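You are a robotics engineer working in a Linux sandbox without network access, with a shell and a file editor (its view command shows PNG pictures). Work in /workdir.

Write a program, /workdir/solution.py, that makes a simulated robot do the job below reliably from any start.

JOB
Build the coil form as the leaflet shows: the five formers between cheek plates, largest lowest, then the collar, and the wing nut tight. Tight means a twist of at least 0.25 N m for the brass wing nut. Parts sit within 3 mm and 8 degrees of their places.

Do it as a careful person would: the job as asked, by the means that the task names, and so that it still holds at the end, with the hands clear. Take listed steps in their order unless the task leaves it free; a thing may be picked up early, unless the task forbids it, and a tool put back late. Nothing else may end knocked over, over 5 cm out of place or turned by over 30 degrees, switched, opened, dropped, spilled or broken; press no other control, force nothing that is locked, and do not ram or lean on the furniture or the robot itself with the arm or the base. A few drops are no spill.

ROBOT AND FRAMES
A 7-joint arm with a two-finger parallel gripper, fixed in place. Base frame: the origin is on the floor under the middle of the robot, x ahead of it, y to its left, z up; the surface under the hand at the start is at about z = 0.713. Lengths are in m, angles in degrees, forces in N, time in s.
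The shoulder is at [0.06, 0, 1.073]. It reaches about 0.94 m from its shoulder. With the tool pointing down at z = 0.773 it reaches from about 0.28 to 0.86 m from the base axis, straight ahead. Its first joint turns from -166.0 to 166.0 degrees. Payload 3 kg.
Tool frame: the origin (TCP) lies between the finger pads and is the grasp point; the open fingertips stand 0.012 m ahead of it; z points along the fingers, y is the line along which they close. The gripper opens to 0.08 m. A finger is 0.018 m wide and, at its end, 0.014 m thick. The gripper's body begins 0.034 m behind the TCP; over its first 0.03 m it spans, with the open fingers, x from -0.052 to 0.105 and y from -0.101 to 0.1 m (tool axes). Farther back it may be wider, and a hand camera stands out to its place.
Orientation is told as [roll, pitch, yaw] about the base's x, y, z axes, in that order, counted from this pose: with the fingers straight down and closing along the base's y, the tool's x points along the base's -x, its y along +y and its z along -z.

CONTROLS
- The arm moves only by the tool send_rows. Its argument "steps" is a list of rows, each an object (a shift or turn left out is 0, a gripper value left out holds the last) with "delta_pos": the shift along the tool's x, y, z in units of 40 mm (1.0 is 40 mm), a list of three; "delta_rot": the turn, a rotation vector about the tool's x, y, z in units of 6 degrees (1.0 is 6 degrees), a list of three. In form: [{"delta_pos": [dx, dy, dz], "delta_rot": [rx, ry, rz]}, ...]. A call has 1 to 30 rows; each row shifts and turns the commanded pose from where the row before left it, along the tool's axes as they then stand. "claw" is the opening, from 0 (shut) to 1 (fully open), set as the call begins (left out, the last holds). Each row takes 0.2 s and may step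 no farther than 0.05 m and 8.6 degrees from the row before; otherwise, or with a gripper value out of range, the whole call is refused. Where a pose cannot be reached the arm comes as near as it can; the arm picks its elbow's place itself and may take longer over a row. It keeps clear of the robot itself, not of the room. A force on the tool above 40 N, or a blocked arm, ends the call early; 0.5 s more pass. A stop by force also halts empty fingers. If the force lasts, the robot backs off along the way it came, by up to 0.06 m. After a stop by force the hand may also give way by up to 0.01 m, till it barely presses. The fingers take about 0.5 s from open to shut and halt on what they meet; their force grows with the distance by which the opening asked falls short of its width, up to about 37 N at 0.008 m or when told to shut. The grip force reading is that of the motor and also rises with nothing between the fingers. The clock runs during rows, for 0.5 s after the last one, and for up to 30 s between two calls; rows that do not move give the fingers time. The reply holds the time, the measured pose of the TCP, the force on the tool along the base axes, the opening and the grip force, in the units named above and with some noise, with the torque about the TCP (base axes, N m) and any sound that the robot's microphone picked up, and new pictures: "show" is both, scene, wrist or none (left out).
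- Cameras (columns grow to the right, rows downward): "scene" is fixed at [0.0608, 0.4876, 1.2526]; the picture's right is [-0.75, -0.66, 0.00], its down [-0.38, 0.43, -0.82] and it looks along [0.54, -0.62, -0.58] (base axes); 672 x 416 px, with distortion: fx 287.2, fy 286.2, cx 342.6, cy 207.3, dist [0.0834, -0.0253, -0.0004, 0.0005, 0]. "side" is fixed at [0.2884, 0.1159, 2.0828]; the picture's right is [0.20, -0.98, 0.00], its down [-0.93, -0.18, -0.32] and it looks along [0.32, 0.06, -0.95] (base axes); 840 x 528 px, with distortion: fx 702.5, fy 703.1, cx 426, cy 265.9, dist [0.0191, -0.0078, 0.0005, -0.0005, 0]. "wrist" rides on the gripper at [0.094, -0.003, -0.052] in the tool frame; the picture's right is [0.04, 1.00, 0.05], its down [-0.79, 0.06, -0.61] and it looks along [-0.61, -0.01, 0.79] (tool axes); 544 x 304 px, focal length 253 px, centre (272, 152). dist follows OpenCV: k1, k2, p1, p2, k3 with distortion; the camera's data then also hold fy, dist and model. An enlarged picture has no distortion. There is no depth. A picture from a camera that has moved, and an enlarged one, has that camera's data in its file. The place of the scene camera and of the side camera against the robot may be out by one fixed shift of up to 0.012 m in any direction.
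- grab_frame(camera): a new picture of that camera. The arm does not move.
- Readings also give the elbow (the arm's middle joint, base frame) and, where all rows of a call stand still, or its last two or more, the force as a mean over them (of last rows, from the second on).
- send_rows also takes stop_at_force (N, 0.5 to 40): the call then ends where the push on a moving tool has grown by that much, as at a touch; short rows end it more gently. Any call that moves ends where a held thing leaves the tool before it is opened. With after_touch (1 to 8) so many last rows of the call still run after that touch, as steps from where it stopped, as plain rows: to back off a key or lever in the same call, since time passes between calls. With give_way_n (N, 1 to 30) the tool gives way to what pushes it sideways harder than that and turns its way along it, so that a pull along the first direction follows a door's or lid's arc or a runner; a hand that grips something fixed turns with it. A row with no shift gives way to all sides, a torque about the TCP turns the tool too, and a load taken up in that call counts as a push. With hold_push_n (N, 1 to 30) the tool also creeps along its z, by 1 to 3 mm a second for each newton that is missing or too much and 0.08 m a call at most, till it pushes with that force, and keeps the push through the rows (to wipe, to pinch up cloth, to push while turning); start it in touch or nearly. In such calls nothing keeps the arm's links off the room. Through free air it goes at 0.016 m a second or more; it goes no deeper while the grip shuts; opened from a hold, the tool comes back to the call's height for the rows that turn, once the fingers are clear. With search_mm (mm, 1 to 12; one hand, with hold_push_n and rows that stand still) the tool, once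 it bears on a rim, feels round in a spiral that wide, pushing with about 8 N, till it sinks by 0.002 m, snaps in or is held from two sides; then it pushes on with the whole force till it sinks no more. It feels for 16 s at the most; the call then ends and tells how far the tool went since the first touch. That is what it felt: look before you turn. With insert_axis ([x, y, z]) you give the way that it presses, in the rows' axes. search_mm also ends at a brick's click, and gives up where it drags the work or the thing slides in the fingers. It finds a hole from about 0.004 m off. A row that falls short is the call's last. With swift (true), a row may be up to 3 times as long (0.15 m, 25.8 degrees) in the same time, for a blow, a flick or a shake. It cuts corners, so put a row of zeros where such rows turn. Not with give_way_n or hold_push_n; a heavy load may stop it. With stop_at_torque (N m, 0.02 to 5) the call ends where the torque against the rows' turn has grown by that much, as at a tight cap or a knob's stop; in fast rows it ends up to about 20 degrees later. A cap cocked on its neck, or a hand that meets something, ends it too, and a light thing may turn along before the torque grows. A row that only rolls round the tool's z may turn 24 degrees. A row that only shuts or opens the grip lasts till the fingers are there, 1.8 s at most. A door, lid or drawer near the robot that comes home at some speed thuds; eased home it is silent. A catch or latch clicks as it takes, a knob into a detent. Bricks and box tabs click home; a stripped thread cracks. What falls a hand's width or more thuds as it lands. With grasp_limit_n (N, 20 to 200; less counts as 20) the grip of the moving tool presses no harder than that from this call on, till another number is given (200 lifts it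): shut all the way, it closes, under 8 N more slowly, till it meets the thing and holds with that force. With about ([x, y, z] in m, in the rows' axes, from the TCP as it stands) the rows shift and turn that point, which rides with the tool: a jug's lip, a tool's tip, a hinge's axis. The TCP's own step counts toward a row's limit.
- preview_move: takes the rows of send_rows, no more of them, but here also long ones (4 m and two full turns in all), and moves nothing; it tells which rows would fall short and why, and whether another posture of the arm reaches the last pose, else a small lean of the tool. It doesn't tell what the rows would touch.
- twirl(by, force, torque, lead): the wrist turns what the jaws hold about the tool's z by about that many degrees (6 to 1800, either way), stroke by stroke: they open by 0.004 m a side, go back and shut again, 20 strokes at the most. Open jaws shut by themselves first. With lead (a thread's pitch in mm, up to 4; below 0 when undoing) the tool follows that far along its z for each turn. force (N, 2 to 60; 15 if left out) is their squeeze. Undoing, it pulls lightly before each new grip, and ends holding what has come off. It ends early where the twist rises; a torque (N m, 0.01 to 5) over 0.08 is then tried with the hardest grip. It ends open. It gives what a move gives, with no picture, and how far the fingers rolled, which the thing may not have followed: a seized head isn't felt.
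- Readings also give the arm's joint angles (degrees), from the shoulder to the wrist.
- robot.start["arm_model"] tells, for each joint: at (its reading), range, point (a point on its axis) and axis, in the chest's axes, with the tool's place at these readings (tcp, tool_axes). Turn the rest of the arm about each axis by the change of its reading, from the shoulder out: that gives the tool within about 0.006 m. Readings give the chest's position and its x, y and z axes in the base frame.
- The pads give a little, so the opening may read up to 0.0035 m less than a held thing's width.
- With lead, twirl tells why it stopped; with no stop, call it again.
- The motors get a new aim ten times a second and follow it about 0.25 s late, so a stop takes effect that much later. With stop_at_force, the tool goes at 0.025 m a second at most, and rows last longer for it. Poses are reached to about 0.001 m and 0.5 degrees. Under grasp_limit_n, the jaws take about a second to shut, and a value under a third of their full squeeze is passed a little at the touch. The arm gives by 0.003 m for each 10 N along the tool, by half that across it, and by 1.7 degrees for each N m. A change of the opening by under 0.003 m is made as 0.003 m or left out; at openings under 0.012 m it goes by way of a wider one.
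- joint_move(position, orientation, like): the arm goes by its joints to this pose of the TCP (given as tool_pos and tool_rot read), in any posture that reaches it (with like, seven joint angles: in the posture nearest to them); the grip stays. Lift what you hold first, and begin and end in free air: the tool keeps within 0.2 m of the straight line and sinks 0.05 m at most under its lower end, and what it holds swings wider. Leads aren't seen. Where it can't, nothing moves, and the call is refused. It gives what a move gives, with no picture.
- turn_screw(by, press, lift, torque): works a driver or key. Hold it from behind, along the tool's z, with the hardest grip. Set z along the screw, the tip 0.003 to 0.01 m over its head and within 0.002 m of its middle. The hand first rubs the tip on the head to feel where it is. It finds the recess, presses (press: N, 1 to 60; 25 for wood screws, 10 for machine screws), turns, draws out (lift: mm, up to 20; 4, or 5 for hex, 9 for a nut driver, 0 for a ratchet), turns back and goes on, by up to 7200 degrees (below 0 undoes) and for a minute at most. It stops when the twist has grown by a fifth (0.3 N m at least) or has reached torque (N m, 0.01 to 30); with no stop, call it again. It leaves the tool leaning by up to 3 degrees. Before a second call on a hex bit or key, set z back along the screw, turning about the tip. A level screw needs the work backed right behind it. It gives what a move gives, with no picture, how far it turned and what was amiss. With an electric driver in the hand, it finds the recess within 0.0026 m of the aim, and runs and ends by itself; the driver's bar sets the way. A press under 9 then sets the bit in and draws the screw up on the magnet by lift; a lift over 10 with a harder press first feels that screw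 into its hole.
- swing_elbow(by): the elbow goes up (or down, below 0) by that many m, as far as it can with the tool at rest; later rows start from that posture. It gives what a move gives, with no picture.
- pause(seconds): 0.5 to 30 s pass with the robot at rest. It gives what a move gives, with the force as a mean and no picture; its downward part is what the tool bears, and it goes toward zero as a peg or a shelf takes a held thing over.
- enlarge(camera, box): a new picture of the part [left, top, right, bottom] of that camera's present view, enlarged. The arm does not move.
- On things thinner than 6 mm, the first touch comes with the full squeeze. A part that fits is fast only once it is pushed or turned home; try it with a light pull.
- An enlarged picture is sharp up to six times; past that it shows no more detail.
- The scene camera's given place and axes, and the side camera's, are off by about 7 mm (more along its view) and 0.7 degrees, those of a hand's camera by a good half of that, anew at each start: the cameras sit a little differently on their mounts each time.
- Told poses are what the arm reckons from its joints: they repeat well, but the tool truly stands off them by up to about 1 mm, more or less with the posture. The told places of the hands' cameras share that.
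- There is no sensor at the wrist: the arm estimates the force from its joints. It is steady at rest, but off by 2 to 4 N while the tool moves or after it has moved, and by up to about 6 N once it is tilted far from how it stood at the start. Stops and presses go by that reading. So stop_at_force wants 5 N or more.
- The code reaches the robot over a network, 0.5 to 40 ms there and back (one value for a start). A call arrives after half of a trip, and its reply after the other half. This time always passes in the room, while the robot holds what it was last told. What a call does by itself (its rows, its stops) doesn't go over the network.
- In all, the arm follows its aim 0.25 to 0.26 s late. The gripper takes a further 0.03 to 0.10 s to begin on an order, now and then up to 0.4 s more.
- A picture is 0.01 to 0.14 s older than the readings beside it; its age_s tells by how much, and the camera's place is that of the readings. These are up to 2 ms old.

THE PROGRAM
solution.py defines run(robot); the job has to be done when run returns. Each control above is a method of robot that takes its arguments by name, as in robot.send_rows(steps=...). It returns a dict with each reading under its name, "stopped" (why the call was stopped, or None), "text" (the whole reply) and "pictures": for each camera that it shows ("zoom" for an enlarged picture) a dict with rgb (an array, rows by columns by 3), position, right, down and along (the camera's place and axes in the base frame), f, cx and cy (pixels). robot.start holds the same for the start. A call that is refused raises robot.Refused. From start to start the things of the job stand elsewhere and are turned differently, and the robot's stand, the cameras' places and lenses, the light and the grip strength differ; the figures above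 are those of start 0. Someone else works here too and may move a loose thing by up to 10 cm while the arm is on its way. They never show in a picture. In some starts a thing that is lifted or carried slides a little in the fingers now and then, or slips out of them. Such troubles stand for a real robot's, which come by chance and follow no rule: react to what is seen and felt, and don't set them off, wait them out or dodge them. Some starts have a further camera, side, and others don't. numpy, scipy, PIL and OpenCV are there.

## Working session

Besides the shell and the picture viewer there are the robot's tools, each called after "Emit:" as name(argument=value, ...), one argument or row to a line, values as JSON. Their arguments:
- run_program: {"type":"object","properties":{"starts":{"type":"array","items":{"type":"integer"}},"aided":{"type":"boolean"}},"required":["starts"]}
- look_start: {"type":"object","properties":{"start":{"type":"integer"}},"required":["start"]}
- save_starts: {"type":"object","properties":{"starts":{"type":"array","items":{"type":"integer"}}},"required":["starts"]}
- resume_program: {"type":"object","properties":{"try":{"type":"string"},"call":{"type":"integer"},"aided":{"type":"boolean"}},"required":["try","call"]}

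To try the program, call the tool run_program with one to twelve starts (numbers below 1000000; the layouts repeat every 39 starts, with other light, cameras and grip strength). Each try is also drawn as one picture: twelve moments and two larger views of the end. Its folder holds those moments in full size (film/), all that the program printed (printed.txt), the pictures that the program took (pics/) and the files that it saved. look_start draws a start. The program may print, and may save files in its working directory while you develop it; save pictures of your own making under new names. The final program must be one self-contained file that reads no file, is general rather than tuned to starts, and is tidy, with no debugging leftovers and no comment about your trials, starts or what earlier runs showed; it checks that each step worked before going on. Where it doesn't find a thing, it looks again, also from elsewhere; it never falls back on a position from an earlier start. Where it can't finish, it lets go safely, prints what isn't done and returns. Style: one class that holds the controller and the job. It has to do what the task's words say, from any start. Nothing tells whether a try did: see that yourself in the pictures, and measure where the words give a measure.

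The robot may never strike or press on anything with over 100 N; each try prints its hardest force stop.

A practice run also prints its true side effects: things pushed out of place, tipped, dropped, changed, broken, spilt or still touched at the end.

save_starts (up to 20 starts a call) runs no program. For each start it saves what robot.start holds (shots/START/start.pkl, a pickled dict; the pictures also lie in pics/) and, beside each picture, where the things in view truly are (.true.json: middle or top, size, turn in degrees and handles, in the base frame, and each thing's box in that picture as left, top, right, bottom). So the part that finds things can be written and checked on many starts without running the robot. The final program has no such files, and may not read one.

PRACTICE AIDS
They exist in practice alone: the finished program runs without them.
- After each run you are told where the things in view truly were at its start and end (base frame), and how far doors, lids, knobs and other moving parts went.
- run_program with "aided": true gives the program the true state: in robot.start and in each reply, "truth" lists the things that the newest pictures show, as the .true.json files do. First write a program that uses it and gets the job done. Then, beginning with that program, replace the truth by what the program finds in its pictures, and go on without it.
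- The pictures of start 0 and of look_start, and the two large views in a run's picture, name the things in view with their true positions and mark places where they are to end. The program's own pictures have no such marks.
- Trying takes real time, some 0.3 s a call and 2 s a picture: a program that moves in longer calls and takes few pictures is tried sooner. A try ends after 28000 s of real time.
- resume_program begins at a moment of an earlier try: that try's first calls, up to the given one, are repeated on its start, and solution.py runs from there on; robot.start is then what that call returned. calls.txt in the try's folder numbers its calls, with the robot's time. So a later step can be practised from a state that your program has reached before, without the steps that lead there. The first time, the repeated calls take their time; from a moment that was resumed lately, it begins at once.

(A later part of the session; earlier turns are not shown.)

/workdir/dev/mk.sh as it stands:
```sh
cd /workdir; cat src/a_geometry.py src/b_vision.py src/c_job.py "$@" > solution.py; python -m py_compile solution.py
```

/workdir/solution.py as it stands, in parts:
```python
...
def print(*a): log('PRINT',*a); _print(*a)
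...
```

Emit:
run_program(
  starts=[97533,2043,117051,117093],
  aided=true,
)

```text
start 97533: the program ran to its end; ended at 1035 s after 704 calls; force stops 0; side effects: none; picture: runs/072_start97533/film.png
truly, at the start (base frame, m): former arbor middle [0.507, 0.407, 0.796], turned -92.0 degrees; brown cheek plate middle [0.408, 0.733, 0.738], turned -101.0 degrees; red coil former middle [0.512, 0.137, 0.735], turned -49.0 degrees; brown cheek plate middle [0.384, 0.646, 0.738], turned 104.0 degrees; yellow coil former middle [0.611, 0.061, 0.735], turned 15.0 degrees; brown cheek plate middle [0.375, 0.552, 0.738], turned 87.0 degrees; green coil former middle [0.605, 0.24, 0.735], turned 114.0 degrees; brown cheek plate middle [0.534, 0.706, 0.738], turned -104.0 degrees; blue coil former middle [0.509, 0.026, 0.735], turned 128.0 degrees; brown cheek plate middle [0.517, 0.624, 0.738], turned -94.0 degrees; white coil former middle [0.458, 0.217, 0.735], turned -85.0 degrees; brown cheek plate middle [0.5, 0.529, 0.738], turned -111.0 degrees; clamp collar middle [0.393, 0.173, 0.733], turned 1.0 degrees; brass wing nut middle [0.411, 0.087, 0.739], turned -107.0 degrees; former board middle [0.53, 0.13, 0.723], turned -80.0 degrees
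truly, at the end (base frame, m): former arbor middle [0.507, 0.407, 0.796], turned -92.0 degrees; brown cheek plate middle [0.508, 0.408, 0.83], turned 88.0 degrees; red coil former middle [0.507, 0.408, 0.762], turned -92.0 degrees; brown cheek plate middle [0.507, 0.407, 0.772], turned -92.0 degrees; yellow coil former middle [0.508, 0.408, 0.782], turned 88.0 degrees; brown cheek plate middle [0.508, 0.408, 0.791], turned -92.0 degrees; green coil former middle [0.507, 0.407, 0.801], turned 88.0 degrees; brown cheek plate middle [0.507, 0.408, 0.85], turned 87.0 degrees; blue coil former middle [0.507, 0.408, 0.821], turned 88.0 degrees; brown cheek plate middle [0.507, 0.408, 0.811], turned 88.0 degrees; white coil former middle [0.507, 0.408, 0.84], turned -93.0 degrees; brown cheek plate middle [0.507, 0.408, 0.752], turned 88.0 degrees; clamp collar middle [0.507, 0.408, 0.858], turned 59.0 degrees; brass wing nut middle [0.507, 0.407, 0.875], turned 114.0 degrees; cheek board middle [0.454, 0.632, 0.727], turned -100.0 degrees; former board middle [0.53, 0.13, 0.723], turned -80.0 degrees
The coil form is built and the wing nut is tight.

start 2043: the program ran to its end; ended at 934 s after 653 calls; force stops 0; side effects: none; picture: runs/072_start2043/film.png
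truly, at the start (base frame, m): former arbor middle [0.496, 0.498, 0.772], turned -161.0 degrees; brown cheek plate middle [0.199, 0.674, 0.723], turned 137.0 degrees; red coil former middle [0.611, 0.261, 0.718], turned 119.0 degrees; brown cheek plate middle [0.259, 0.607, 0.723], turned 163.0 degrees; yellow coil former middle [0.757, 0.276, 0.718], turned -99.0 degrees; brown cheek plate middle [0.318, 0.547, 0.723], turned 126.0 degrees; green coil former middle [0.664, 0.391, 0.718], turned 124.0 degrees; brown cheek plate middle [0.313, 0.775, 0.723], turned -66.0 degrees; blue coil former middle [0.636, 0.211, 0.718], turned 142.0 degrees; brown cheek plate middle [0.37, 0.712, 0.723], turned 133.0 degrees; white coil former middle [0.601, 0.336, 0.718], turned 174.0 degrees; brown cheek plate middle [0.424, 0.641, 0.723], turned 135.0 degrees; clamp collar middle [0.555, 0.286, 0.717], turned 174.0 degrees; brass wing nut middle [0.581, 0.201, 0.72], turned -140.0 degrees; cheek board middle [0.315, 0.66, 0.712], turned -48.0 degrees; former board middle [0.659, 0.3, 0.707], turned -56.0 degrees
truly, at the end (base frame, m): former arbor middle [0.497, 0.498, 0.772], turned -161.0 degrees; brown cheek plate middle [0.497, 0.499, 0.785], turned -161.0 degrees; red coil former middle [0.497, 0.499, 0.741], turned 19.0 degrees; brown cheek plate middle [0.497, 0.499, 0.75], turned -161.0 degrees; yellow coil former middle [0.497, 0.499, 0.759], turned -161.0 degrees; brown cheek plate middle [0.497, 0.499, 0.733], turned -160.0 degrees; green coil former middle [0.497, 0.498, 0.776], turned 19.0 degrees; brown cheek plate middle [0.497, 0.499, 0.768], turned -161.0 degrees; blue coil former middle [0.497, 0.499, 0.794], turned -161.0 degrees; brown cheek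 plate middle [0.497, 0.499, 0.803], turned 19.0 degrees; white coil former middle [0.497, 0.499, 0.811], turned -161.0 degrees; brown cheek plate middle [0.497, 0.499, 0.82], turned -161.0 degrees; clamp collar middle [0.497, 0.498, 0.828], turned -79.0 degrees; brass wing nut middle [0.497, 0.498, 0.843], turned 133.0 degrees; cheek board middle [0.315, 0.66, 0.712], turned -48.0 degrees; former board middle [0.659, 0.3, 0.707], turned -56.0 degrees
The coil form is built and the wing nut is tight.

start 117051: the program ran to its end; ended at 988 s after 647 calls; force stops 0; side effects: none; picture: runs/072_start117051/film.png
truly, at the start (base frame, m): former arbor middle [0.552, 0.551, 0.788], turned -147.0 degrees; brown cheek plate middle [0.172, 0.678, 0.738], turned 138.0 degrees; red coil former middle [0.786, 0.39, 0.733], turned -178.0 degrees; brown cheek plate middle [0.252, 0.629, 0.738], turned 149.0 degrees; yellow coil former middle [0.652, 0.354, 0.733], turned 77.0 degrees; brown cheek plate middle [0.336, 0.581, 0.738], turned 149.0 degrees; green coil former middle [0.682, 0.479, 0.733], turned -17.0 degrees; brown cheek plate middle [0.238, 0.785, 0.738], turned -45.0 degrees; blue coil former middle [0.692, 0.296, 0.733], turned 115.0 degrees; brown cheek plate middle [0.323, 0.736, 0.738], turned 161.0 degrees; white coil former middle [0.617, 0.407, 0.733], turned 130.0 degrees; brown cheek plate middle [0.404, 0.689, 0.738], turned -44.0 degrees; clamp collar middle [0.55, 0.376, 0.732], turned -144.0 degrees; brass wing nut middle [0.631, 0.273, 0.735], turned -151.0 degrees; cheek board middle [0.287, 0.68, 0.726], turned -31.0 degrees
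truly, at the end (base frame, m): former arbor middle [0.552, 0.551, 0.788], turned -147.0 degrees; brown cheek plate middle [0.552, 0.551, 0.802], turned -147.0 degrees; red coil former middle [0.552, 0.551, 0.757], turned -147.0 degrees; brown cheek plate middle [0.552, 0.551, 0.784], turned -149.0 degrees; yellow coil former middle [0.552, 0.551, 0.775], turned -147.0 degrees; brown cheek plate middle [0.552, 0.551, 0.748], turned 33.0 degrees; green coil former middle [0.552, 0.551, 0.793], turned 33.0 degrees; brown cheek plate middle [0.552, 0.551, 0.766], turned 33.0 degrees; blue coil former middle [0.552, 0.551, 0.811], turned -147.0 degrees; brown cheek plate middle [0.552, 0.551, 0.838], turned 33.0 degrees; white coil former middle [0.552, 0.551, 0.829], turned 32.0 degrees; brown cheek plate middle [0.552, 0.551, 0.82], turned -147.0 degrees; clamp collar middle [0.552, 0.551, 0.846], turned -21.0 degrees; brass wing nut middle [0.552, 0.551, 0.861], turned -33.0 degrees; coil form leaflet middle [0.748, 0.753, 0.843], turned -41.0 degrees; former board middle [0.681, 0.38, 0.722], turned -56.0 degrees
Trying again: the red former is not where it was.
The coil form is built and the wing nut is tight.

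start 117093: the program ran to its end; ended at 1009 s after 685 calls; force stops 0; side effects: none; picture: runs/072_start117093/film.png
truly, at the start (base frame, m): former arbor middle [0.496, 0.498, 0.772], turned -161.0 degrees; brown cheek plate middle [0.199, 0.674, 0.723], turned 137.0 degrees; red coil former middle [0.611, 0.261, 0.718], turned 119.0 degrees; brown cheek plate middle [0.259, 0.607, 0.723], turned 163.0 degrees; yellow coil former middle [0.757, 0.275, 0.718], turned -99.0 degrees; brown cheek plate middle [0.318, 0.547, 0.723], turned 126.0 degrees; green coil former middle [0.664, 0.391, 0.718], turned 124.0 degrees; brown cheek plate middle [0.314, 0.775, 0.723], turned -66.0 degrees; blue coil former middle [0.636, 0.211, 0.718], turned 142.0 degrees; brown cheek plate middle [0.37, 0.712, 0.723], turned 133.0 degrees; white coil former middle [0.601, 0.336, 0.718], turned 174.0 degrees; brown cheek plate middle [0.424, 0.64, 0.723], turned 135.0 degrees; clamp collar middle [0.555, 0.286, 0.717], turned 174.0 degrees; brass wing nut middle [0.581, 0.2, 0.72], turned -140.0 degrees; former board middle [0.659, 0.3, 0.707], turned -56.0 degrees
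truly, at the end (base frame, m): former arbor middle [0.497, 0.498, 0.772], turned -161.0 degrees; brown cheek plate middle [0.497, 0.498, 0.785], turned -161.0 degrees; red coil former middle [0.497, 0.498, 0.741], turned 19.0 degrees; brown cheek plate middle [0.497, 0.499, 0.75], turned -161.0 degrees; yellow coil former middle [0.497, 0.498, 0.759], turned -163.0 degrees; brown cheek plate middle [0.497, 0.498, 0.733], turned -161.0 degrees; green coil former middle [0.497, 0.499, 0.776], turned 18.0 degrees; brown cheek plate middle [0.497, 0.499, 0.803], turned -161.0 degrees; blue coil former middle [0.497, 0.499, 0.794], turned -161.0 degrees; brown cheek plate middle [0.497, 0.499, 0.768], turned 20.0 degrees; white coil former middle [0.497, 0.498, 0.811], turned -161.0 degrees; brown cheek plate middle [0.497, 0.499, 0.82], turned -161.0 degrees; clamp collar middle [0.497, 0.498, 0.828], turned -85.0 degrees; brass wing nut middle [0.497, 0.498, 0.843], turned 103.0 degrees; cheek board middle [0.315, 0.66, 0.712], turned -48.0 degrees; former board middle [0.659, 0.3, 0.707], turned -56.0 degrees
Trying again: the yellow former slipped.
The coil form is built and the wing nut is tight.
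```

```bash
cd /workdir && sh dev/mk.sh && rm -rf /tmp/src_final2 && cp -r src /tmp/src_final2 && wc -l solution.py && grep -n "open(\|pickle\|import " solution.py; python -m pyflakes solution.py 2>&1 | head; python - <<'E'
import random
random.seed(20270105)
lay=list(range(39)); random.shuffle(lay)
s=[39*random.randrange(3300,25000)+l for l in lay]
print(s[:12]);print(s[12:24]);print(s[24:36]);print(s[36:]); print(lay)
E
```

```text
1568 solution.py
7:import collections
8:import functools
9:import itertools
11:import cv2
12:import numpy as np
13:from scipy.optimize import least_squares
14:from scipy.spatial import ConvexHull
15:from scipy.spatial.transform import Rotation
python3.13: No module named pyflakes
[354475, 733624, 748399, 821846, 151420, 260552, 453428, 336433, 419139, 555111, 862490, 321839]
[187888, 660199, 914248, 634772, 348676, 409041, 653301, 820902, 375861, 201565, 686946, 827115]
[306947, 781353, 946916, 410456, 129659, 732909, 287154, 651925, 696464, 132169, 376610, 741614]
[845886, 738147, 482149]
[4, 34, 28, 38, 22, 32, 14, 19, 6, 24, 5, 11, 25, 7, 10, 8, 16, 9, 12, 30, 18, 13, 0, 3, 17, 27, 35, 20, 23, 21, 36, 1, 2, 37, 26, 29, 15, 33, 31]
```

Emit:
run_program(
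  starts=[354475,733624,748399,821846,151420,260552,453428,336433,419139,555111,862490,321839],
)

```text
start 354475: the program ran to its end; ended at 1150 s after 771 calls; force stops 0; side effects: none; picture: runs/073_start354475/film.png
truly, at the start (base frame, m): former arbor middle [0.524, 0.469, 0.777], turned -129.0 degrees; brown cheek plate middle [0.188, 0.669, 0.721], turned 139.0 degrees; red coil former middle [0.664, 0.32, 0.717], turned 157.0 degrees; brown cheek plate middle [0.252, 0.618, 0.721], turned 158.0 degrees; yellow coil former middle [0.753, 0.333, 0.717], turned 108.0 degrees; brown cheek plate middle [0.324, 0.566, 0.721], turned -43.0 degrees; green coil former middle [0.686, 0.416, 0.717], turned 88.0 degrees; brown cheek plate middle [0.268, 0.77, 0.721], turned 159.0 degrees; blue coil former middle [0.662, 0.229, 0.717], turned 108.0 degrees; brown cheek plate middle [0.338, 0.727, 0.721], turned -15.0 degrees; white coil former middle [0.608, 0.378, 0.717], turned 122.0 degrees; brown cheek plate middle [0.404, 0.675, 0.721], turned -36.0 degrees; clamp collar middle [0.581, 0.273, 0.715], turned -134.0 degrees; brass wing nut middle [0.609, 0.2, 0.719], turned -103.0 degrees; cheek board middle [0.296, 0.672, 0.71], turned -37.0 degrees
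truly, at the end (base frame, m): former arbor middle [0.524, 0.469, 0.777], turned -129.0 degrees; brown cheek plate middle [0.524, 0.469, 0.772], turned -130.0 degrees; red coil former middle [0.524, 0.469, 0.743], turned -127.0 degrees; brown cheek plate middle [0.524, 0.47, 0.83], turned 50.0 degrees; yellow coil former middle [0.524, 0.469, 0.763], turned -130.0 degrees; brown cheek plate middle [0.524, 0.47, 0.734], turned -130.0 degrees; green coil former middle [0.524, 0.469, 0.782], turned -130.0 degrees; brown cheek plate middle [0.524, 0.47, 0.753], turned -130.0 degrees; blue coil former middle [0.524, 0.469, 0.801], turned 50.0 degrees; brown cheek plate middle [0.524, 0.469, 0.791], turned 51.0 degrees; white coil former middle [0.524, 0.47, 0.82], turned 50.0 degrees; brown cheek plate middle [0.524, 0.469, 0.811], turned 50.0 degrees; clamp collar middle [0.525, 0.47, 0.838], turned -56.0 degrees; brass wing nut middle [0.524, 0.469, 0.855], turned -34.0 degrees; former board middle [0.678, 0.319, 0.705], turned -48.0 degrees; cheek board middle [0.296, 0.672, 0.71], turned -37.0 degrees
Trying again: the cheek plate slipped.
Trying again: the white former slipped.
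Trying again: the wing nut slipped.
The coil form is built and the wing nut is tight.

start 733624: the program ran to its end; ended at 940 s after 629 calls; force stops 0; side effects: none; picture: runs/073_start733624/film.png
truly, at the start (base frame, m): former arbor middle [0.798, 0.004, 0.788], turned -98.0 degrees; brown cheek plate middle [0.648, 0.409, 0.734], turned 85.0 degrees; red coil former middle [0.668, -0.198, 0.728], turned -123.0 degrees; brown cheek plate middle [0.654, 0.32, 0.734], turned -71.0 degrees; yellow coil former middle [0.799, -0.264, 0.728], turned -16.0 degrees; brown cheek plate middle [0.651, 0.221, 0.734], turned 81.0 degrees; green coil former middle [0.822, -0.15, 0.728], turned 66.0 degrees; brown cheek plate middle [0.781, 0.412, 0.734], turned 110.0 degrees; blue coil former middle [0.704, -0.287, 0.728], turned 87.0 degrees; brown cheek plate middle [0.784, 0.317, 0.734], turned 90.0 degrees; white coil former middle [0.719, -0.128, 0.728], turned -29.0 degrees; brown cheek plate middle [0.777, 0.226, 0.734], turned -103.0 degrees; clamp collar middle [0.623, -0.13, 0.727], turned -176.0 degrees; brass wing nut middle [0.6, -0.267, 0.73], turned -58.0 degrees; former board middle [0.732, -0.204, 0.717], turned -90.0 degrees
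truly, at the end (base frame, m): former arbor middle [0.798, 0.004, 0.788], turned -98.0 degrees; brown cheek plate middle [0.798, 0.004, 0.746], turned 82.0 degrees; red coil former middle [0.797, 0.004, 0.755], turned 82.0 degrees; brown cheek plate middle [0.798, 0.004, 0.765], turned 82.0 degrees; yellow coil former middle [0.798, 0.004, 0.774], turned 82.0 degrees; brown cheek plate middle [0.798, 0.005, 0.803], turned -99.0 degrees; green coil former middle [0.798, 0.005, 0.793], turned 83.0 degrees; brown cheek plate middle [0.798, 0.004, 0.841], turned 81.0 degrees; blue coil former middle [0.797, 0.005, 0.812], turned -99.0 degrees; brown cheek plate middle [0.797, 0.004, 0.784], turned 82.0 degrees; white coil former middle [0.798, 0.005, 0.831], turned 81.0 degrees; brown cheek plate middle [0.798, 0.004, 0.822], turned -98.0 degrees; clamp collar middle [0.798, 0.004, 0.849], turned -126.0 degrees; brass wing nut middle [0.798, 0.004, 0.866], turned -147.0 degrees; former board middle [0.732, -0.204, 0.717], turned -90.0 degrees; coil form leaflet middle [1.057, -0.042, 0.841], turned -96.0 degrees
Trying again: the fingers did not close on the wing nut.
The coil form is built and the wing nut is tight.

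start 748399: the program ran to its end; ended at 927 s after 621 calls; force stops 0; side effects: none; picture: runs/073_start748399/film.png
truly, at the start (base frame, m): former arbor middle [0.524, 0.519, 0.781], turned 41.0 degrees; brown cheek plate middle [0.153, 0.741, 0.725], turned 164.0 degrees; red coil former middle [0.748, 0.294, 0.72], turned 117.0 degrees; brown cheek plate middle [0.218, 0.682, 0.725], turned 137.0 degrees; yellow coil former middle [0.647, 0.336, 0.72], turned -94.0 degrees; brown cheek plate middle [0.265, 0.626, 0.725], turned 142.0 degrees; green coil former middle [0.71, 0.422, 0.72], turned 122.0 degrees; brown cheek plate middle [0.255, 0.837, 0.725], turned -30.0 degrees; blue coil former middle [0.675, 0.223, 0.72], turned -34.0 degrees; brown cheek plate middle [0.313, 0.778, 0.725], turned 136.0 degrees; white coil former middle [0.591, 0.41, 0.72], turned 88.0 degrees; brown cheek plate middle [0.373, 0.722, 0.725], turned 138.0 degrees; clamp collar middle [0.582, 0.299, 0.719], turned -9.0 degrees; brass wing nut middle [0.589, 0.226, 0.724], turned -73.0 degrees
truly, at the end (base frame, m): former arbor middle [0.524, 0.519, 0.781], turned 41.0 degrees; brown cheek plate middle [0.524, 0.518, 0.757], turned 40.0 degrees; red coil former middle [0.523, 0.519, 0.747], turned 40.0 degrees; brown cheek plate middle [0.524, 0.518, 0.834], turned -140.0 degrees; yellow coil former middle [0.524, 0.519, 0.767], turned 41.0 degrees; brown cheek plate middle [0.524, 0.518, 0.815], turned 40.0 degrees; green coil former middle [0.524, 0.519, 0.786], turned 40.0 degrees; brown cheek plate middle [0.523, 0.519, 0.776], turned -139.0 degrees; blue coil former middle [0.524, 0.518, 0.805], turned 40.0 degrees; brown cheek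 plate middle [0.524, 0.518, 0.796], turned 40.0 degrees; white coil former middle [0.523, 0.519, 0.824], turned -140.0 degrees; brown cheek plate middle [0.524, 0.519, 0.738], turned 40.0 degrees; clamp collar middle [0.523, 0.519, 0.842], turned 60.0 degrees; brass wing nut middle [0.524, 0.519, 0.859], turned 30.0 degrees; former board middle [0.666, 0.334, 0.709], turned -60.0 degrees; coil form leaflet middle [0.79, 0.655, 0.836], turned -49.0 degrees
The coil form is built and the wing nut is tight.

start 821846: the program ran to its end; ended at 1063 s after 731 calls; force stops 0; side effects: none; picture: runs/073_start821846/film.png
truly, at the start (base frame, m): former arbor middle [0.538, 0.544, 0.789], turned 138.0 degrees; brown cheek plate middle [0.205, 0.721, 0.733], turned -81.0 degrees; red coil former middle [0.827, 0.319, 0.728], turned -170.0 degrees; brown cheek plate middle [0.24, 0.647, 0.733], turned 95.0 degrees; yellow coil former middle [0.72, 0.292, 0.728], turned 110.0 degrees; brown cheek plate middle [0.283, 0.57, 0.733], turned -65.0 degrees; green coil former middle [0.683, 0.398, 0.728], turned -38.0 degrees; brown cheek plate middle [0.321, 0.784, 0.733], turned 117.0 degrees; blue coil former middle [0.767, 0.227, 0.728], turned -75.0 degrees; brown cheek plate middle [0.354, 0.702, 0.733], turned 117.0 degrees; white coil former middle [0.647, 0.276, 0.728], turned -176.0 degrees; brown cheek plate middle [0.398, 0.627, 0.733], turned 125.0 degrees; clamp collar middle [0.639, 0.206, 0.726], turned -39.0 degrees; brass wing nut middle [0.691, 0.165, 0.732], turned -23.0 degrees; cheek board middle [0.3, 0.673, 0.721], turned -64.0 degrees
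truly, at the end (base frame, m): former arbor middle [0.538, 0.544, 0.789], turned 138.0 degrees; brown cheek plate middle [0.538, 0.544, 0.824], turned 136.0 degrees; red coil former middle [0.538, 0.544, 0.755], turned 137.0 degrees; brown cheek plate middle [0.538, 0.544, 0.804], turned -43.0 degrees; yellow coil former middle [0.538, 0.544, 0.775], turned 137.0 degrees; brown cheek plate middle [0.539, 0.544, 0.785], turned -43.0 degrees; green coil former middle [0.539, 0.544, 0.794], turned -43.0 degrees; brown cheek plate middle [0.538, 0.544, 0.843], turned 136.0 degrees; blue coil former middle [0.538, 0.544, 0.814], turned 137.0 degrees; brown cheek plate middle [0.538, 0.545, 0.765], turned 137.0 degrees; white coil former middle [0.538, 0.544, 0.833], turned -44.0 degrees; brown cheek plate middle [0.538, 0.544, 0.745], turned 137.0 degrees; clamp collar middle [0.538, 0.544, 0.852], turned 66.0 degrees; brass wing nut middle [0.538, 0.544, 0.869], turned 59.0 degrees; cheek board middle [0.3, 0.673, 0.721], turned -64.0 degrees; coil form leaflet middle [0.799, 0.707, 0.836], turned -43.0 degrees
The coil form is built and the wing nut is tight.

start 151420: the program ran to its end; ended at 1055 s after 717 calls; force stops 0; side effects: none; picture: runs/073_start151420/film.png
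truly, at the start (base frame, m): former arbor middle [0.36, 0.512, 0.781], turned 78.0 degrees; brown cheek plate middle [0.018, 0.759, 0.725], turned 80.0 degrees; red coil former middle [0.648, 0.394, 0.72], turned -63.0 degrees; brown cheek plate middle [0.06, 0.677, 0.725], turned -74.0 degrees; yellow coil former middle [0.54, 0.381, 0.72], turned -62.0 degrees; brown cheek plate middle [0.091, 0.596, 0.725], turned -54.0 degrees; green coil former middle [0.526, 0.481, 0.72], turned 1.0 degrees; brown cheek plate middle [0.156, 0.826, 0.725], turned 107.0 degrees; blue coil former middle [0.564, 0.281, 0.72], turned 71.0 degrees; brown cheek plate middle [0.192, 0.732, 0.725], turned 117.0 degrees; white coil former middle [0.485, 0.406, 0.72], turned -58.0 degrees; brown cheek plate middle [0.221, 0.656, 0.725], turned -65.0 degrees; clamp collar middle [0.421, 0.33, 0.719], turned 148.0 degrees; brass wing nut middle [0.523, 0.248, 0.724], turned 96.0 degrees; cheek board middle [0.123, 0.709, 0.713], turned -66.0 degrees
truly, at the end (base frame, m): former arbor middle [0.36, 0.512, 0.781], turned 78.0 degrees; brown cheek plate middle [0.361, 0.513, 0.757], turned 78.0 degrees; red coil former middle [0.36, 0.512, 0.747], turned 78.0 degrees; brown cheek plate middle [0.36, 0.513, 0.738], turned 78.0 degrees; yellow coil former middle [0.361, 0.513, 0.767], turned -102.0 degrees; brown cheek plate middle [0.36, 0.512, 0.777], turned -102.0 degrees; green coil former middle [0.36, 0.512, 0.786], turned -103.0 degrees; brown cheek plate middle [0.36, 0.512, 0.835], turned -104.0 degrees; blue coil former middle [0.36, 0.513, 0.806], turned 77.0 degrees; brown cheek plate middle [0.36, 0.513, 0.816], turned -103.0 degrees; white coil former middle [0.36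, 0.512, 0.825], turned -104.0 degrees; brown cheek plate middle [0.36, 0.512, 0.796], turned 78.0 degrees; clamp collar middle [0.36, 0.513, 0.843], turned 163.0 degrees; brass wing nut middle [0.36, 0.512, 0.86], turned -127.0 degrees; former board middle [0.55, 0.363, 0.709], turned -41.0 degrees; coil form leaflet middle [0.599, 0.711, 0.828], turned -44.0 degrees
Trying again: the cheek plate slipped.
Trying again: the green former slipped.
The coil form is built and the wing nut is tight.

start 260552: the program ran to its end; ended at 1079 s after 769 calls; force stops 0; side effects: none; picture: runs/073_start260552/film.png
truly, at the start (base frame, m): former arbor middle [0.604, 0.322, 0.779], turned 85.0 degrees; brown cheek plate middle [0.239, 0.404, 0.721], turned 161.0 degrees; red coil former middle [0.682, 0.093, 0.718], turned -149.0 degrees; brown cheek plate middle [0.317, 0.373, 0.721], turned -26.0 degrees; yellow coil former middle [0.839, 0.086, 0.718], turned 135.0 degrees; brown cheek plate middle [0.396, 0.334, 0.721], turned -42.0 degrees; green coil former middle [0.734, 0.193, 0.718], turned 115.0 degrees; brown cheek plate middle [0.298, 0.526, 0.721], turned 151.0 degrees; blue coil former middle [0.719, -0.015, 0.718], turned 108.0 degrees; brown cheek plate middle [0.373, 0.495, 0.721], turned 139.0 degrees; white coil former middle [0.619, 0.149, 0.718], turned 116.0 degrees; brown cheek plate middle [0.445, 0.455, 0.721], turned -40.0 degrees; clamp collar middle [0.601, 0.071, 0.716], turned 43.0 degrees; brass wing nut middle [0.621, 0.011, 0.72], turned -50.0 degrees; former board middle [0.706, 0.096, 0.706], turned -56.0 degrees
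truly, at the end (base frame, m): former arbor middle [0.604, 0.322, 0.779], turned 85.0 degrees; brown cheek plate middle [0.604, 0.322, 0.775], turned 85.0 degrees; red coil former middle [0.604, 0.322, 0.745], turned -95.0 degrees; brown cheek plate middle [0.604, 0.322, 0.755], turned -95.0 degrees; yellow coil former middle [0.604, 0.321, 0.765], turned -96.0 degrees; brown cheek plate middle [0.604, 0.321, 0.735], turned -95.0 degrees; green coil former middle [0.604, 0.322, 0.785], turned 85.0 degrees; brown cheek plate middle [0.604, 0.321, 0.795], turned 85.0 degrees; blue coil former middle [0.604, 0.322, 0.805], turned 84.0 degrees; brown cheek plate middle [0.604, 0.322, 0.835], turned 83.0 degrees; white coil former middle [0.604, 0.322, 0.825], turned 84.0 degrees; brown cheek plate middle [0.604, 0.322, 0.815], turned -95.0 degrees; clamp collar middle [0.604, 0.321, 0.843], turned 124.0 degrees; brass wing nut middle [0.604, 0.322, 0.86], turned -9.0 degrees; coil form leaflet middle [0.827, 0.436, 0.828], turned -43.0 degrees; former board middle [0.706, 0.096, 0.706], turned -56.0 degrees
Trying again: the wing nut is not where it was.
Trying again: the wing nut is not where it was.
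Trying again: the wing nut is not where it was.
Trying again: the wing nut is not where it was.
Trying again: the wing nut was not found.
The coil form is built and the wing nut is tight.

start 453428: the program ran to its end; ended at 990 s after 676 calls; force stops 0; side effects: none; picture: runs/073_start453428/film.png
truly, at the start (base frame, m): former arbor middle [0.373, 0.527, 0.792], turned 112.0 degrees; brown cheek plate middle [0.018, 0.469, 0.737], turned 25.0 degrees; red coil former middle [0.646, 0.458, 0.732], turned -40.0 degrees; brown cheek plate middle [0.106, 0.469, 0.737], turned -160.0 degrees; yellow coil former middle [0.698, 0.573, 0.732], turned 30.0 degrees; brown cheek plate middle [0.195, 0.475, 0.737], turned -2.0 degrees; green coil former middle [0.554, 0.588, 0.732], turned -4.0 degrees; brown cheek plate middle [0.007, 0.598, 0.737], turned -176.0 degrees; blue coil former middle [0.714, 0.442, 0.732], turned 145.0 degrees; brown cheek plate middle [0.095, 0.605, 0.737], turned 16.0 degrees; white coil former middle [0.549, 0.488, 0.732], turned 177.0 degrees; brown cheek plate middle [0.184, 0.609, 0.737], turned 16.0 degrees; clamp collar middle [0.567, 0.381, 0.73], turned -84.0 degrees; brass wing nut middle [0.675, 0.364, 0.736], turned 72.0 degrees; cheek board middle [0.102, 0.538, 0.725], turned 2.0 degrees
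truly, at the end (base frame, m): former arbor middle [0.373, 0.527, 0.792], turned 112.0 degrees; brown cheek plate middle [0.373, 0.527, 0.826], turned -68.0 degrees; red coil former middle [0.374, 0.527, 0.759], turned 112.0 degrees; brown cheek plate middle [0.373, 0.527, 0.845], turned 111.0 degrees; yellow coil former middle [0.373, 0.527, 0.778], turned 112.0 degrees; brown cheek plate middle [0.373, 0.527, 0.788], turned -68.0 degrees; green coil former middle [0.373, 0.528, 0.797], turned 112.0 degrees; brown cheek plate middle [0.373, 0.527, 0.768], turned 112.0 degrees; blue coil former middle [0.373, 0.527, 0.816], turned 112.0 degrees; brown cheek plate middle [0.373, 0.527, 0.807], turned -66.0 degrees; white coil former middle [0.374, 0.527, 0.836], turned 111.0 degrees; brown cheek plate middle [0.373, 0.527, 0.749], turned -68.0 degrees; clamp collar middle [0.373, 0.527, 0.853], turned -2.0 degrees; brass wing nut middle [0.373, 0.527, 0.87], turned -33.0 degrees; cheek board middle [0.102, 0.538, 0.725], turned 2.0 degrees; former board middle [0.632, 0.501, 0.72], turned -2.0 degrees
Trying again: the cheek plate slipped.
The coil form is built and the wing nut is tight.

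start 336433: the program ran to its end; ended at 1082 s after 745 calls; force stops 0; side effects: none; picture: runs/073_start336433/film.png
truly, at the start (base frame, m): former arbor middle [0.425, 0.489, 0.782], turned 141.0 degrees; brown cheek plate middle [0.129, 0.646, 0.732], turned 132.0 degrees; red coil former middle [0.616, 0.276, 0.726], turned -26.0 degrees; brown cheek plate middle [0.201, 0.596, 0.732], turned 146.0 degrees; yellow coil former middle [0.738, 0.356, 0.726], turned 38.0 degrees; brown cheek plate middle [0.275, 0.542, 0.732], turned -49.0 degrees; green coil former middle [0.616, 0.396, 0.726], turned -91.0 degrees; brown cheek plate middle [0.204, 0.761, 0.732], turned -53.0 degrees; blue coil former middle [0.707, 0.218, 0.726], turned -21.0 degrees; brown cheek plate middle [0.278, 0.708, 0.732], turned -37.0 degrees; white coil former middle [0.544, 0.33, 0.726], turned 166.0 degrees; brown cheek plate middle [0.351, 0.653, 0.732], turned -33.0 degrees; clamp collar middle [0.554, 0.211, 0.725], turned -118.0 degrees; brass wing nut middle [0.592, 0.191, 0.728], turned 44.0 degrees; cheek board middle [0.236, 0.649, 0.72], turned -35.0 degrees
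truly, at the end (base frame, m): former arbor middle [0.425, 0.489, 0.782], turned 141.0 degrees; brown cheek plate middle [0.425, 0.489, 0.741], turned 142.0 degrees; red coil former middle [0.425, 0.489, 0.751], turned -39.0 degrees; brown cheek plate middle [0.425, 0.489, 0.76], turned 141.0 degrees; yellow coil former middle [0.426, 0.489, 0.769], turned -39.0 degrees; brown cheek plate middle [0.426, 0.489, 0.796], turned -40.0 degrees; green coil former middle [0.426, 0.489, 0.787], turned -40.0 degrees; brown cheek plate middle [0.425, 0.489, 0.778], turned 141.0 degrees; blue coil former middle [0.425, 0.489, 0.805], turned -39.0 degrees; brown cheek plate middle [0.426, 0.489, 0.814], turned 141.0 degrees; white coil former middle [0.425, 0.489, 0.823], turned 141.0 degrees; brown cheek plate middle [0.426, 0.489, 0.832], turned 141.0 degrees; clamp collar middle [0.425, 0.489, 0.84], turned -67.0 degrees; brass wing nut middle [0.425, 0.489, 0.855], turned -125.0 degrees; cheek board middle [0.236, 0.649, 0.72], turned -35.0 degrees; former board middle [0.639, 0.301, 0.715], turned -27.0 degrees
Trying again: the red former slipped.
Trying again: the wing nut slipped.
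The coil form is built and the wing nut is tight.

start 419139: the program ran to its end; ended at 937 s after 631 calls; force stops 0; side effects: none; picture: runs/073_start419139/film.png
truly, at the start (base frame, m): former arbor middle [0.439, 0.434, 0.787], turned 163.0 degrees; brown cheek plate middle [0.136, 0.628, 0.739], turned 152.0 degrees; red coil former middle [0.606, 0.193, 0.733], turned 90.0 degrees; brown cheek plate middle [0.216, 0.603, 0.739], turned -33.0 degrees; yellow coil former middle [0.728, 0.286, 0.733], turned -38.0 degrees; brown cheek plate middle [0.301, 0.572, 0.739], turned 153.0 degrees; green coil former middle [0.588, 0.366, 0.733], turned 75.0 degrees; brown cheek plate middle [0.178, 0.766, 0.739], turned 126.0 degrees; blue coil former middle [0.688, 0.17, 0.733], turned 44.0 degrees; brown cheek plate middle [0.264, 0.732, 0.739], turned 170.0 degrees; white coil former middle [0.513, 0.223, 0.733], turned 90.0 degrees; brown cheek plate middle [0.348, 0.707, 0.739], turned 10.0 degrees; clamp collar middle [0.495, 0.157, 0.732], turned -130.0 degrees; brass wing nut middle [0.586, 0.107, 0.737], turned -58.0 degrees; former board middle [0.623, 0.23, 0.722], turned -31.0 degrees
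truly, at the end (base frame, m): former arbor middle [0.439, 0.434, 0.787], turned 163.0 degrees; brown cheek plate middle [0.439, 0.434, 0.748], turned 162.0 degrees; red coil former middle [0.439, 0.434, 0.757], turned 162.0 degrees; brown cheek plate middle [0.439, 0.434, 0.783], turned -17.0 degrees; yellow coil former middle [0.439, 0.434, 0.774], turned 164.0 degrees; brown cheek plate middle [0.439, 0.434, 0.8], turned 164.0 degrees; green coil former middle [0.439, 0.434, 0.792], turned 162.0 degrees; brown cheek plate middle [0.439, 0.434, 0.765], turned -16.0 degrees; blue coil former middle [0.439, 0.434, 0.809], turned 163.0 degrees; brown cheek plate middle [0.439, 0.434, 0.818], turned -18.0 degrees; white coil former middle [0.439, 0.434, 0.827], turned 162.0 degrees; brown cheek plate middle [0.439, 0.434, 0.836], turned 163.0 degrees; clamp collar middle [0.439, 0.434, 0.843], turned -118.0 degrees; brass wing nut middle [0.439, 0.434, 0.858], turned -115.0 degrees; former board middle [0.623, 0.23, 0.722], turned -31.0 degrees; cheek board middle [0.238, 0.67, 0.727], turned -19.0 degrees
The coil form is built and the wing nut is tight.

start 555111: the program ran to its end; ended at 959 s after 665 calls; force stops 0; side effects: none; picture: runs/073_start555111/film.png
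truly, at the start (base frame, m): former arbor middle [0.411, 0.534, 0.787], turned 43.0 degrees; brown cheek plate middle [0.019, 0.703, 0.735], turned -33.0 degrees; red coil former middle [0.522, 0.35, 0.728], turned -59.0 degrees; brown cheek plate middle [0.094, 0.665, 0.735], turned 164.0 degrees; yellow coil former middle [0.631, 0.356, 0.728], turned -62.0 degrees; brown cheek plate middle [0.175, 0.63, 0.735], turned -47.0 degrees; green coil former middle [0.551, 0.447, 0.728], turned 77.0 degrees; brown cheek plate middle [0.072, 0.814, 0.735], turned -176.0 degrees; blue coil former middle [0.524, 0.265, 0.728], turned -138.0 degrees; brown cheek plate middle [0.154, 0.776, 0.735], turned 152.0 degrees; white coil former middle [0.448, 0.378, 0.728], turned -176.0 degrees; brown cheek plate middle [0.235, 0.738, 0.735], turned -57.0 degrees; clamp collar middle [0.394, 0.319, 0.727], turned -164.0 degrees; brass wing nut middle [0.459, 0.247, 0.732], turned 75.0 degrees; former board middle [0.527, 0.354, 0.717], turned -49.0 degrees; coil form leaflet middle [0.602, 0.731, 0.842], turned -42.0 degrees
truly, at the end (base frame, m): former arbor middle [0.411, 0.534, 0.787], turned 42.0 degrees; brown cheek plate middle [0.41, 0.534, 0.783], turned -138.0 degrees; red coil former middle [0.411, 0.534, 0.755], turned -138.0 degrees; brown cheek plate middle [0.411, 0.534, 0.802], turned -138.0 degrees; yellow coil former middle [0.411, 0.534, 0.774], turned 42.0 degrees; brown cheek plate middle [0.41, 0.534, 0.746], turned 42.0 degrees; green coil former middle [0.411, 0.534, 0.793], turned -138.0 degrees; brown cheek plate middle [0.411, 0.534, 0.821], turned 42.0 degrees; blue coil former middle [0.411, 0.534, 0.811], turned 43.0 degrees; brown cheek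 plate middle [0.411, 0.534, 0.84], turned 41.0 degrees; white coil former middle [0.411, 0.534, 0.83], turned -138.0 degrees; brown cheek plate middle [0.41, 0.534, 0.764], turned -138.0 degrees; clamp collar middle [0.411, 0.534, 0.848], turned -153.0 degrees; brass wing nut middle [0.411, 0.534, 0.864], turned 6.0 degrees; former board middle [0.527, 0.354, 0.717], turned -49.0 degrees; coil form leaflet middle [0.602, 0.731, 0.842], turned -42.0 degrees
Trying again: the red former is not where it was.
The coil form is built and the wing nut is tight.

start 862490: the program ran to its end; ended at 967 s after 660 calls; force stops 0; side effects: none; picture: runs/073_start862490/film.png
truly, at the start (base frame, m): former arbor middle [0.373, 0.488, 0.775], turned -11.0 degrees; brown cheek plate middle [0.048, 0.661, 0.726], turned -72.0 degrees; red coil former middle [0.506, 0.228, 0.721], turned -118.0 degrees; brown cheek plate middle [0.095, 0.589, 0.726], turned 115.0 degrees; yellow coil former middle [0.602, 0.249, 0.721], turned -109.0 degrees; brown cheek plate middle [0.155, 0.526, 0.726], turned -33.0 degrees; green coil former middle [0.506, 0.345, 0.721], turned 99.0 degrees; brown cheek plate middle [0.15, 0.743, 0.726], turned -27.0 degrees; blue coil former middle [0.539, 0.124, 0.721], turned -69.0 degrees; brown cheek plate middle [0.207, 0.678, 0.726], turned -52.0 degrees; white coil former middle [0.431, 0.216, 0.721], turned -2.0 degrees; brown cheek plate middle [0.256, 0.608, 0.726], turned 119.0 degrees; clamp collar middle [0.399, 0.178, 0.719], turned 106.0 degrees; brass wing nut middle [0.455, 0.127, 0.723], turned -86.0 degrees; former board middle [0.52, 0.218, 0.71], turned -36.0 degrees; coil form leaflet middle [0.656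, 0.55, 0.831], turned -52.0 degrees
truly, at the end (base frame, m): former arbor middle [0.373, 0.488, 0.775], turned -11.0 degrees; brown cheek plate middle [0.373, 0.488, 0.736], turned 169.0 degrees; red coil former middle [0.373, 0.488, 0.745], turned -11.0 degrees; brown cheek plate middle [0.373, 0.488, 0.753], turned -11.0 degrees; yellow coil former middle [0.373, 0.488, 0.762], turned -11.0 degrees; brown cheek plate middle [0.373, 0.488, 0.771], turned -11.0 degrees; green coil former middle [0.373, 0.488, 0.78], turned 169.0 degrees; brown cheek plate middle [0.373, 0.488, 0.806], turned 169.0 degrees; blue coil former middle [0.373, 0.487, 0.798], turned -11.0 degrees; brown cheek plate middle [0.373, 0.488, 0.824], turned 169.0 degrees; white coil former middle [0.373, 0.488, 0.815], turned -11.0 degrees; brown cheek plate middle [0.373, 0.488, 0.789], turned 169.0 degrees; clamp collar middle [0.373, 0.488, 0.832], turned 155.0 degrees; brass wing nut middle [0.373, 0.488, 0.847], turned -83.0 degrees; cheek board middle [0.151, 0.637, 0.715], turned -52.0 degrees; coil form leaflet middle [0.656, 0.55, 0.831], turned -52.0 degrees
The coil form is built and the wing nut is tight.

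start 321839: the program ran to its end; ended at 984 s after 640 calls; force stops 0; side effects: none; picture: runs/073_start321839/film.png
truly, at the start (base frame, m): former arbor middle [0.498, 0.455, 0.793], turned 62.0 degrees; brown cheek plate middle [0.194, 0.631, 0.733], turned 156.0 degrees; red coil former middle [0.636, 0.273, 0.729], turned 126.0 degrees; brown cheek plate middle [0.268, 0.589, 0.733], turned -29.0 degrees; yellow coil former middle [0.769, 0.318, 0.729], turned -88.0 degrees; brown cheek plate middle [0.34, 0.547, 0.733], turned 155.0 degrees; green coil former middle [0.631, 0.377, 0.729], turned 97.0 degrees; brown cheek plate middle [0.261, 0.739, 0.733], turned 161.0 degrees; blue coil former middle [0.682, 0.2, 0.729], turned 40.0 degrees; brown cheek plate middle [0.332, 0.7, 0.733], turned 161.0 degrees; white coil former middle [0.574, 0.291, 0.729], turned 142.0 degrees; brown cheek plate middle [0.401, 0.661, 0.733], turned 164.0 degrees; clamp collar middle [0.564, 0.202, 0.727], turned 2.0 degrees; brass wing nut middle [0.631, 0.189, 0.733], turned -71.0 degrees; former board middle [0.659, 0.279, 0.717], turned -37.0 degrees
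truly, at the end (base frame, m): former arbor middle [0.498, 0.455, 0.793], turned 62.0 degrees; brown cheek plate middle [0.498, 0.454, 0.748], turned 61.0 degrees; red coil former middle [0.498, 0.455, 0.758], turned 61.0 degrees; brown cheek plate middle [0.498, 0.455, 0.788], turned -120.0 degrees; yellow coil former middle [0.497, 0.455, 0.778], turned 61.0 degrees; brown cheek plate middle [0.498, 0.455, 0.768], turned 61.0 degrees; green coil former middle [0.498, 0.455, 0.799], turned 61.0 degrees; brown cheek plate middle [0.497, 0.455, 0.809], turned -119.0 degrees; blue coil former middle [0.498, 0.455, 0.819], turned 61.0 degrees; brown cheek plate middle [0.498, 0.455, 0.849], turned -121.0 degrees; white coil former middle [0.498, 0.455, 0.839], turned 61.0 degrees; brown cheek plate middle [0.498, 0.454, 0.829], turned -119.0 degrees; clamp collar middle [0.498, 0.456, 0.858], turned 92.0 degrees; brass wing nut middle [0.498, 0.455, 0.876], turned -142.0 degrees; former board middle [0.659, 0.279, 0.717], turned -37.0 degrees; cheek board middle [0.298, 0.645, 0.721], turned -29.0 degrees
The coil form is built and the wing nut is tight.
```

View /workdir/runs/073_start260552/film.png

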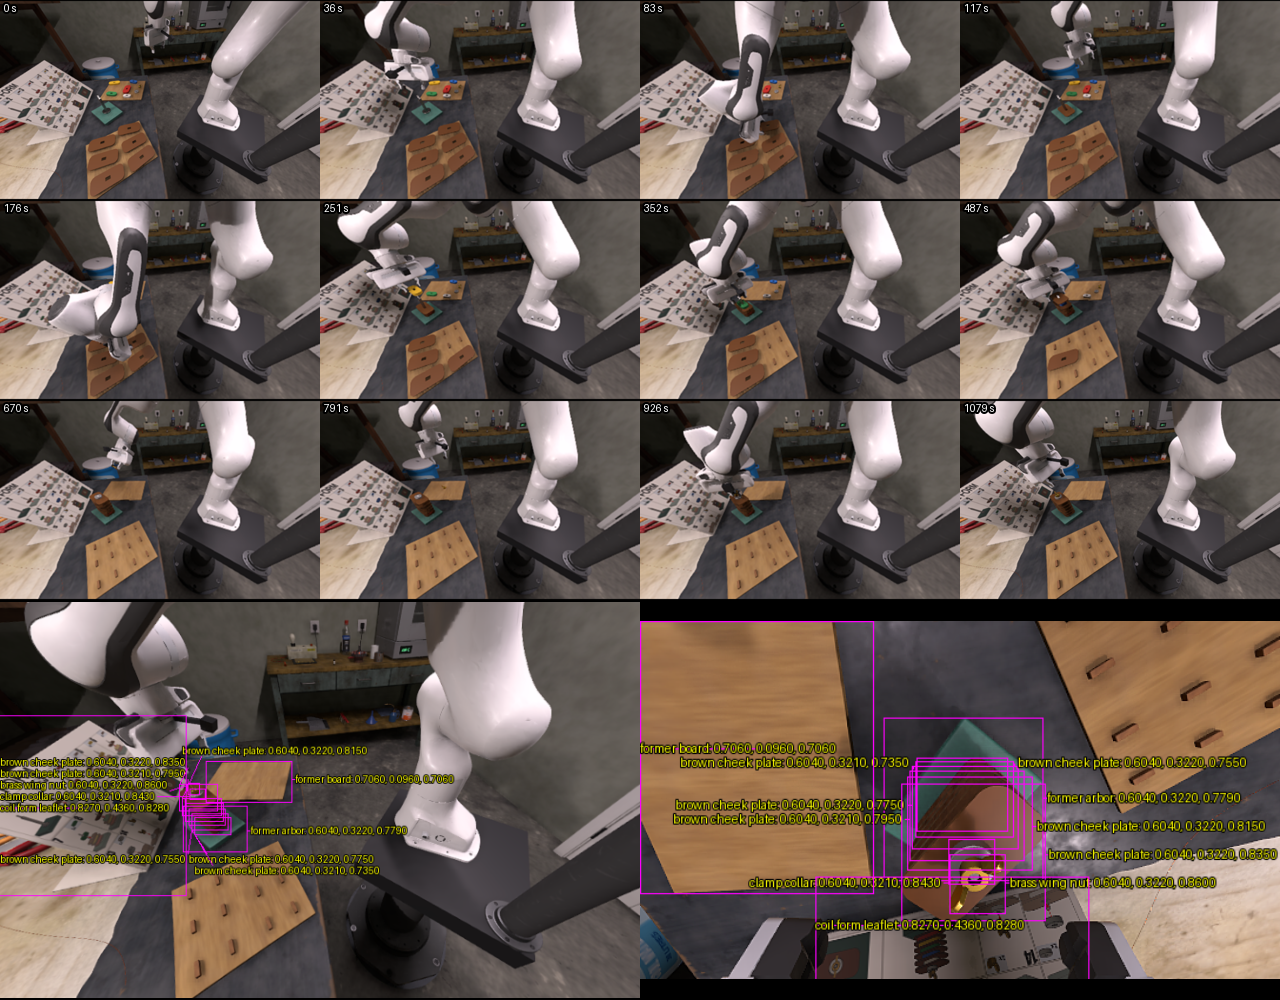

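```bash
cd /workdir; ls runs/073_start260552 runs/073_start260552/film; ls runs/073_start260552/pics | wc -l; ls runs/073_start260552/pics | tail -5; cat runs/073_start260552/printed.txt; sed -n 520,700p runs/073_start260552/calls.txt | cut -c1-90 | awk '{printf "%s | ", $0} NR%3==0{print ""}' | head -70
```

```text
runs/073_start260552:
calls.txt
film
film.png
pics
printed.txt
solution.py

runs/073_start260552/film:
00_0s.png
01_36s.png
02_83s.png
03_117s.png
04_176s.png
05_251s.png
06_352s.png
07_487s.png
08_670s.png
09_791s.png
10_926s.png
11_1079s.png
686
782_zoom.png
792_zoom.json
792_zoom.png
809_zoom.json
809_zoom.png
Trying again: the wing nut is not where it was.
Trying again: the wing nut is not where it was.
Trying again: the wing nut is not where it was.
Trying again: the wing nut is not where it was.
Trying again: the wing nut was not found.
The coil form is built and the wing nut is tight.
520 694.1 s enlarge | 521 695.0 s enlarge | 522 695.9 s enlarge | 
523 697.8 s enlarge | 524 698.5 s enlarge | 525 700.0 s send_rows | 
526 700.1 s grab_frame | 527 700.1 s enlarge | 528 700.3 s enlarge | 
529 702.2 s send_rows | 530 702.2 s enlarge | 531 706.9 s send_rows | 
532 713.2 s send_rows | 533 713.2 s enlarge | 534 716.6 s send_rows | 
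535 720.9 s send_rows | 536 720.9 s grab_frame | 537 720.9 s enlarge | 
538 721.8 s enlarge | 539 722.7 s enlarge | 540 723.6 s enlarge | 
541 724.5 s enlarge | 542 725.4 s enlarge | 543 726.3 s enlarge | 
544 727.1 s enlarge | 545 728.0 s enlarge | 546 729.9 s enlarge | 
547 731.5 s send_rows | 548 731.5 s grab_frame | 549 731.5 s enlarge | 
550 733.2 s send_rows | 551 733.2 s enlarge | 552 739.9 s send_rows | 
553 740.9 s swing_elbow | 554 746.6 s send_rows | 555 746.6 s enlarge | 
556 749.9 s send_rows | 557 756.6 s send_rows | 558 756.6 s grab_frame | 
559 756.6 s enlarge | 560 757.5 s enlarge | 561 758.3 s enlarge | 
562 759.2 s enlarge | 563 760.0 s enlarge | 564 760.9 s enlarge | 
565 761.8 s enlarge | 566 762.6 s enlarge | 567 763.5 s enlarge | 
568 765.3 s enlarge | 569 766.9 s send_rows | 570 766.9 s grab_frame | 
571 766.9 s enlarge | 572 768.6 s send_rows | 573 768.6 s enlarge | 
574 775.5 s send_rows | 575 781.2 s send_rows | 576 781.2 s enlarge | 
577 784.4 s send_rows | 578 790.9 s send_rows | 579 790.9 s grab_frame | 
580 790.9 s enlarge | 581 791.8 s enlarge | 582 792.7 s enlarge | 
583 793.6 s enlarge | 584 794.6 s enlarge | 585 795.5 s enlarge | 
586 796.4 s enlarge | 587 797.3 s enlarge | 588 798.2 s enlarge | 
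589 800.1 s enlarge | 590 801.6 s send_rows | 591 801.6 s grab_frame | 
592 801.7 s enlarge | 593 801.9 s enlarge | 594 803.6 s send_rows | 
595 803.6 s enlarge | 596 806.8 s send_rows | 597 806.8 s grab_frame | 
598 806.9 s enlarge | 599 807.7 s enlarge | 600 808.6 s enlarge | 
601 809.5 s enlarge | 602 810.4 s enlarge | 603 811.3 s enlarge | 
604 812.2 s enlarge | 605 813.1 s enlarge | 606 814.0 s enlarge | 
607 815.9 s enlarge | 608 817.4 s send_rows | 609 817.5 s grab_frame | 
610 817.5 s enlarge | 611 817.7 s enlarge | 612 819.5 s send_rows | 
613 819.5 s enlarge | 614 822.5 s send_rows | 615 822.5 s grab_frame | 
616 822.6 s enlarge | 617 823.5 s enlarge | 618 824.3 s enlarge | 
619 825.2 s enlarge | 620 826.2 s enlarge | 621 827.1 s enlarge | 
622 828.0 s enlarge | 623 829.0 s enlarge | 624 829.9 s enlarge | 
625 831.8 s enlarge | 626 833.4 s send_rows | 627 833.4 s grab_frame | 
628 833.4 s enlarge | 629 835.1 s send_rows | 630 835.1 s enlarge | 
631 837.2 s send_rows | 632 839.1 s send_rows | 633 839.1 s grab_frame | 
634 839.1 s enlarge | 635 840.1 s enlarge | 636 841.0 s enlarge | 
637 841.9 s enlarge | 638 842.8 s enlarge | 639 843.7 s enlarge | 
640 844.6 s enlarge | 641 845.4 s enlarge | 642 846.3 s enlarge | 
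643 848.1 s enlarge | 644 848.8 s enlarge | 645 849.4 s enlarge | 
646 850.1 s enlarge | 647 851.6 s send_rows | 648 851.6 s grab_frame | 
649 851.7 s enlarge | 650 853.4 s send_rows | 651 853.4 s enlarge | 
652 860.0 s send_rows | 653 865.7 s send_rows | 654 865.8 s enlarge | 
655 868.5 s send_rows | 656 869.5 s send_rows | 657 871.8 s send_rows | 
658 873.1 s send_rows | 659 875.6 s send_rows | 660 879.1 s send_rows | 
661 879.1 s enlarge | 662 879.1 s enlarge | 663 881.2 s send_rows | 
664 881.2 s enlarge | 665 881.3 s enlarge | 666 882.8 s send_rows | 
667 882.8 s enlarge | 668 883.9 s send_rows | 669 885.4 s send_rows | 
670 891.9 s send_rows | 671 893.2 s send_rows | 672 894.1 s send_rows | 
673 895.9 s send_rows | 674 902.2 s send_rows | 675 902.2 s enlarge | 
676 903.6 s send_rows | 677 904.6 s send_rows | 678 906.3 s send_rows | 
679 907.8 s send_rows | 680 912.1 s send_rows | 681 913.2 s send_rows | 
682 914.2 s send_rows | 683 915.9 s send_rows | 684 921.8 s send_rows | 
685 921.8 s enlarge | 686 923.1 s send_rows | 687 924.8 s send_rows | 
688 926.1 s send_rows | 689 929.8 s send_rows | 690 931.0 s send_rows | 
691 931.9 s send_rows | 692 933.6 s send_rows | 693 935.1 s send_rows | 
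694 936.0 s send_rows | 695 937.4 s send_rows | 696 943.3 s send_rows | 
697 943.3 s enlarge | 698 944.7 s send_rows | 699 945.6 s send_rows | 
700 947.4 s send_rows | 
```

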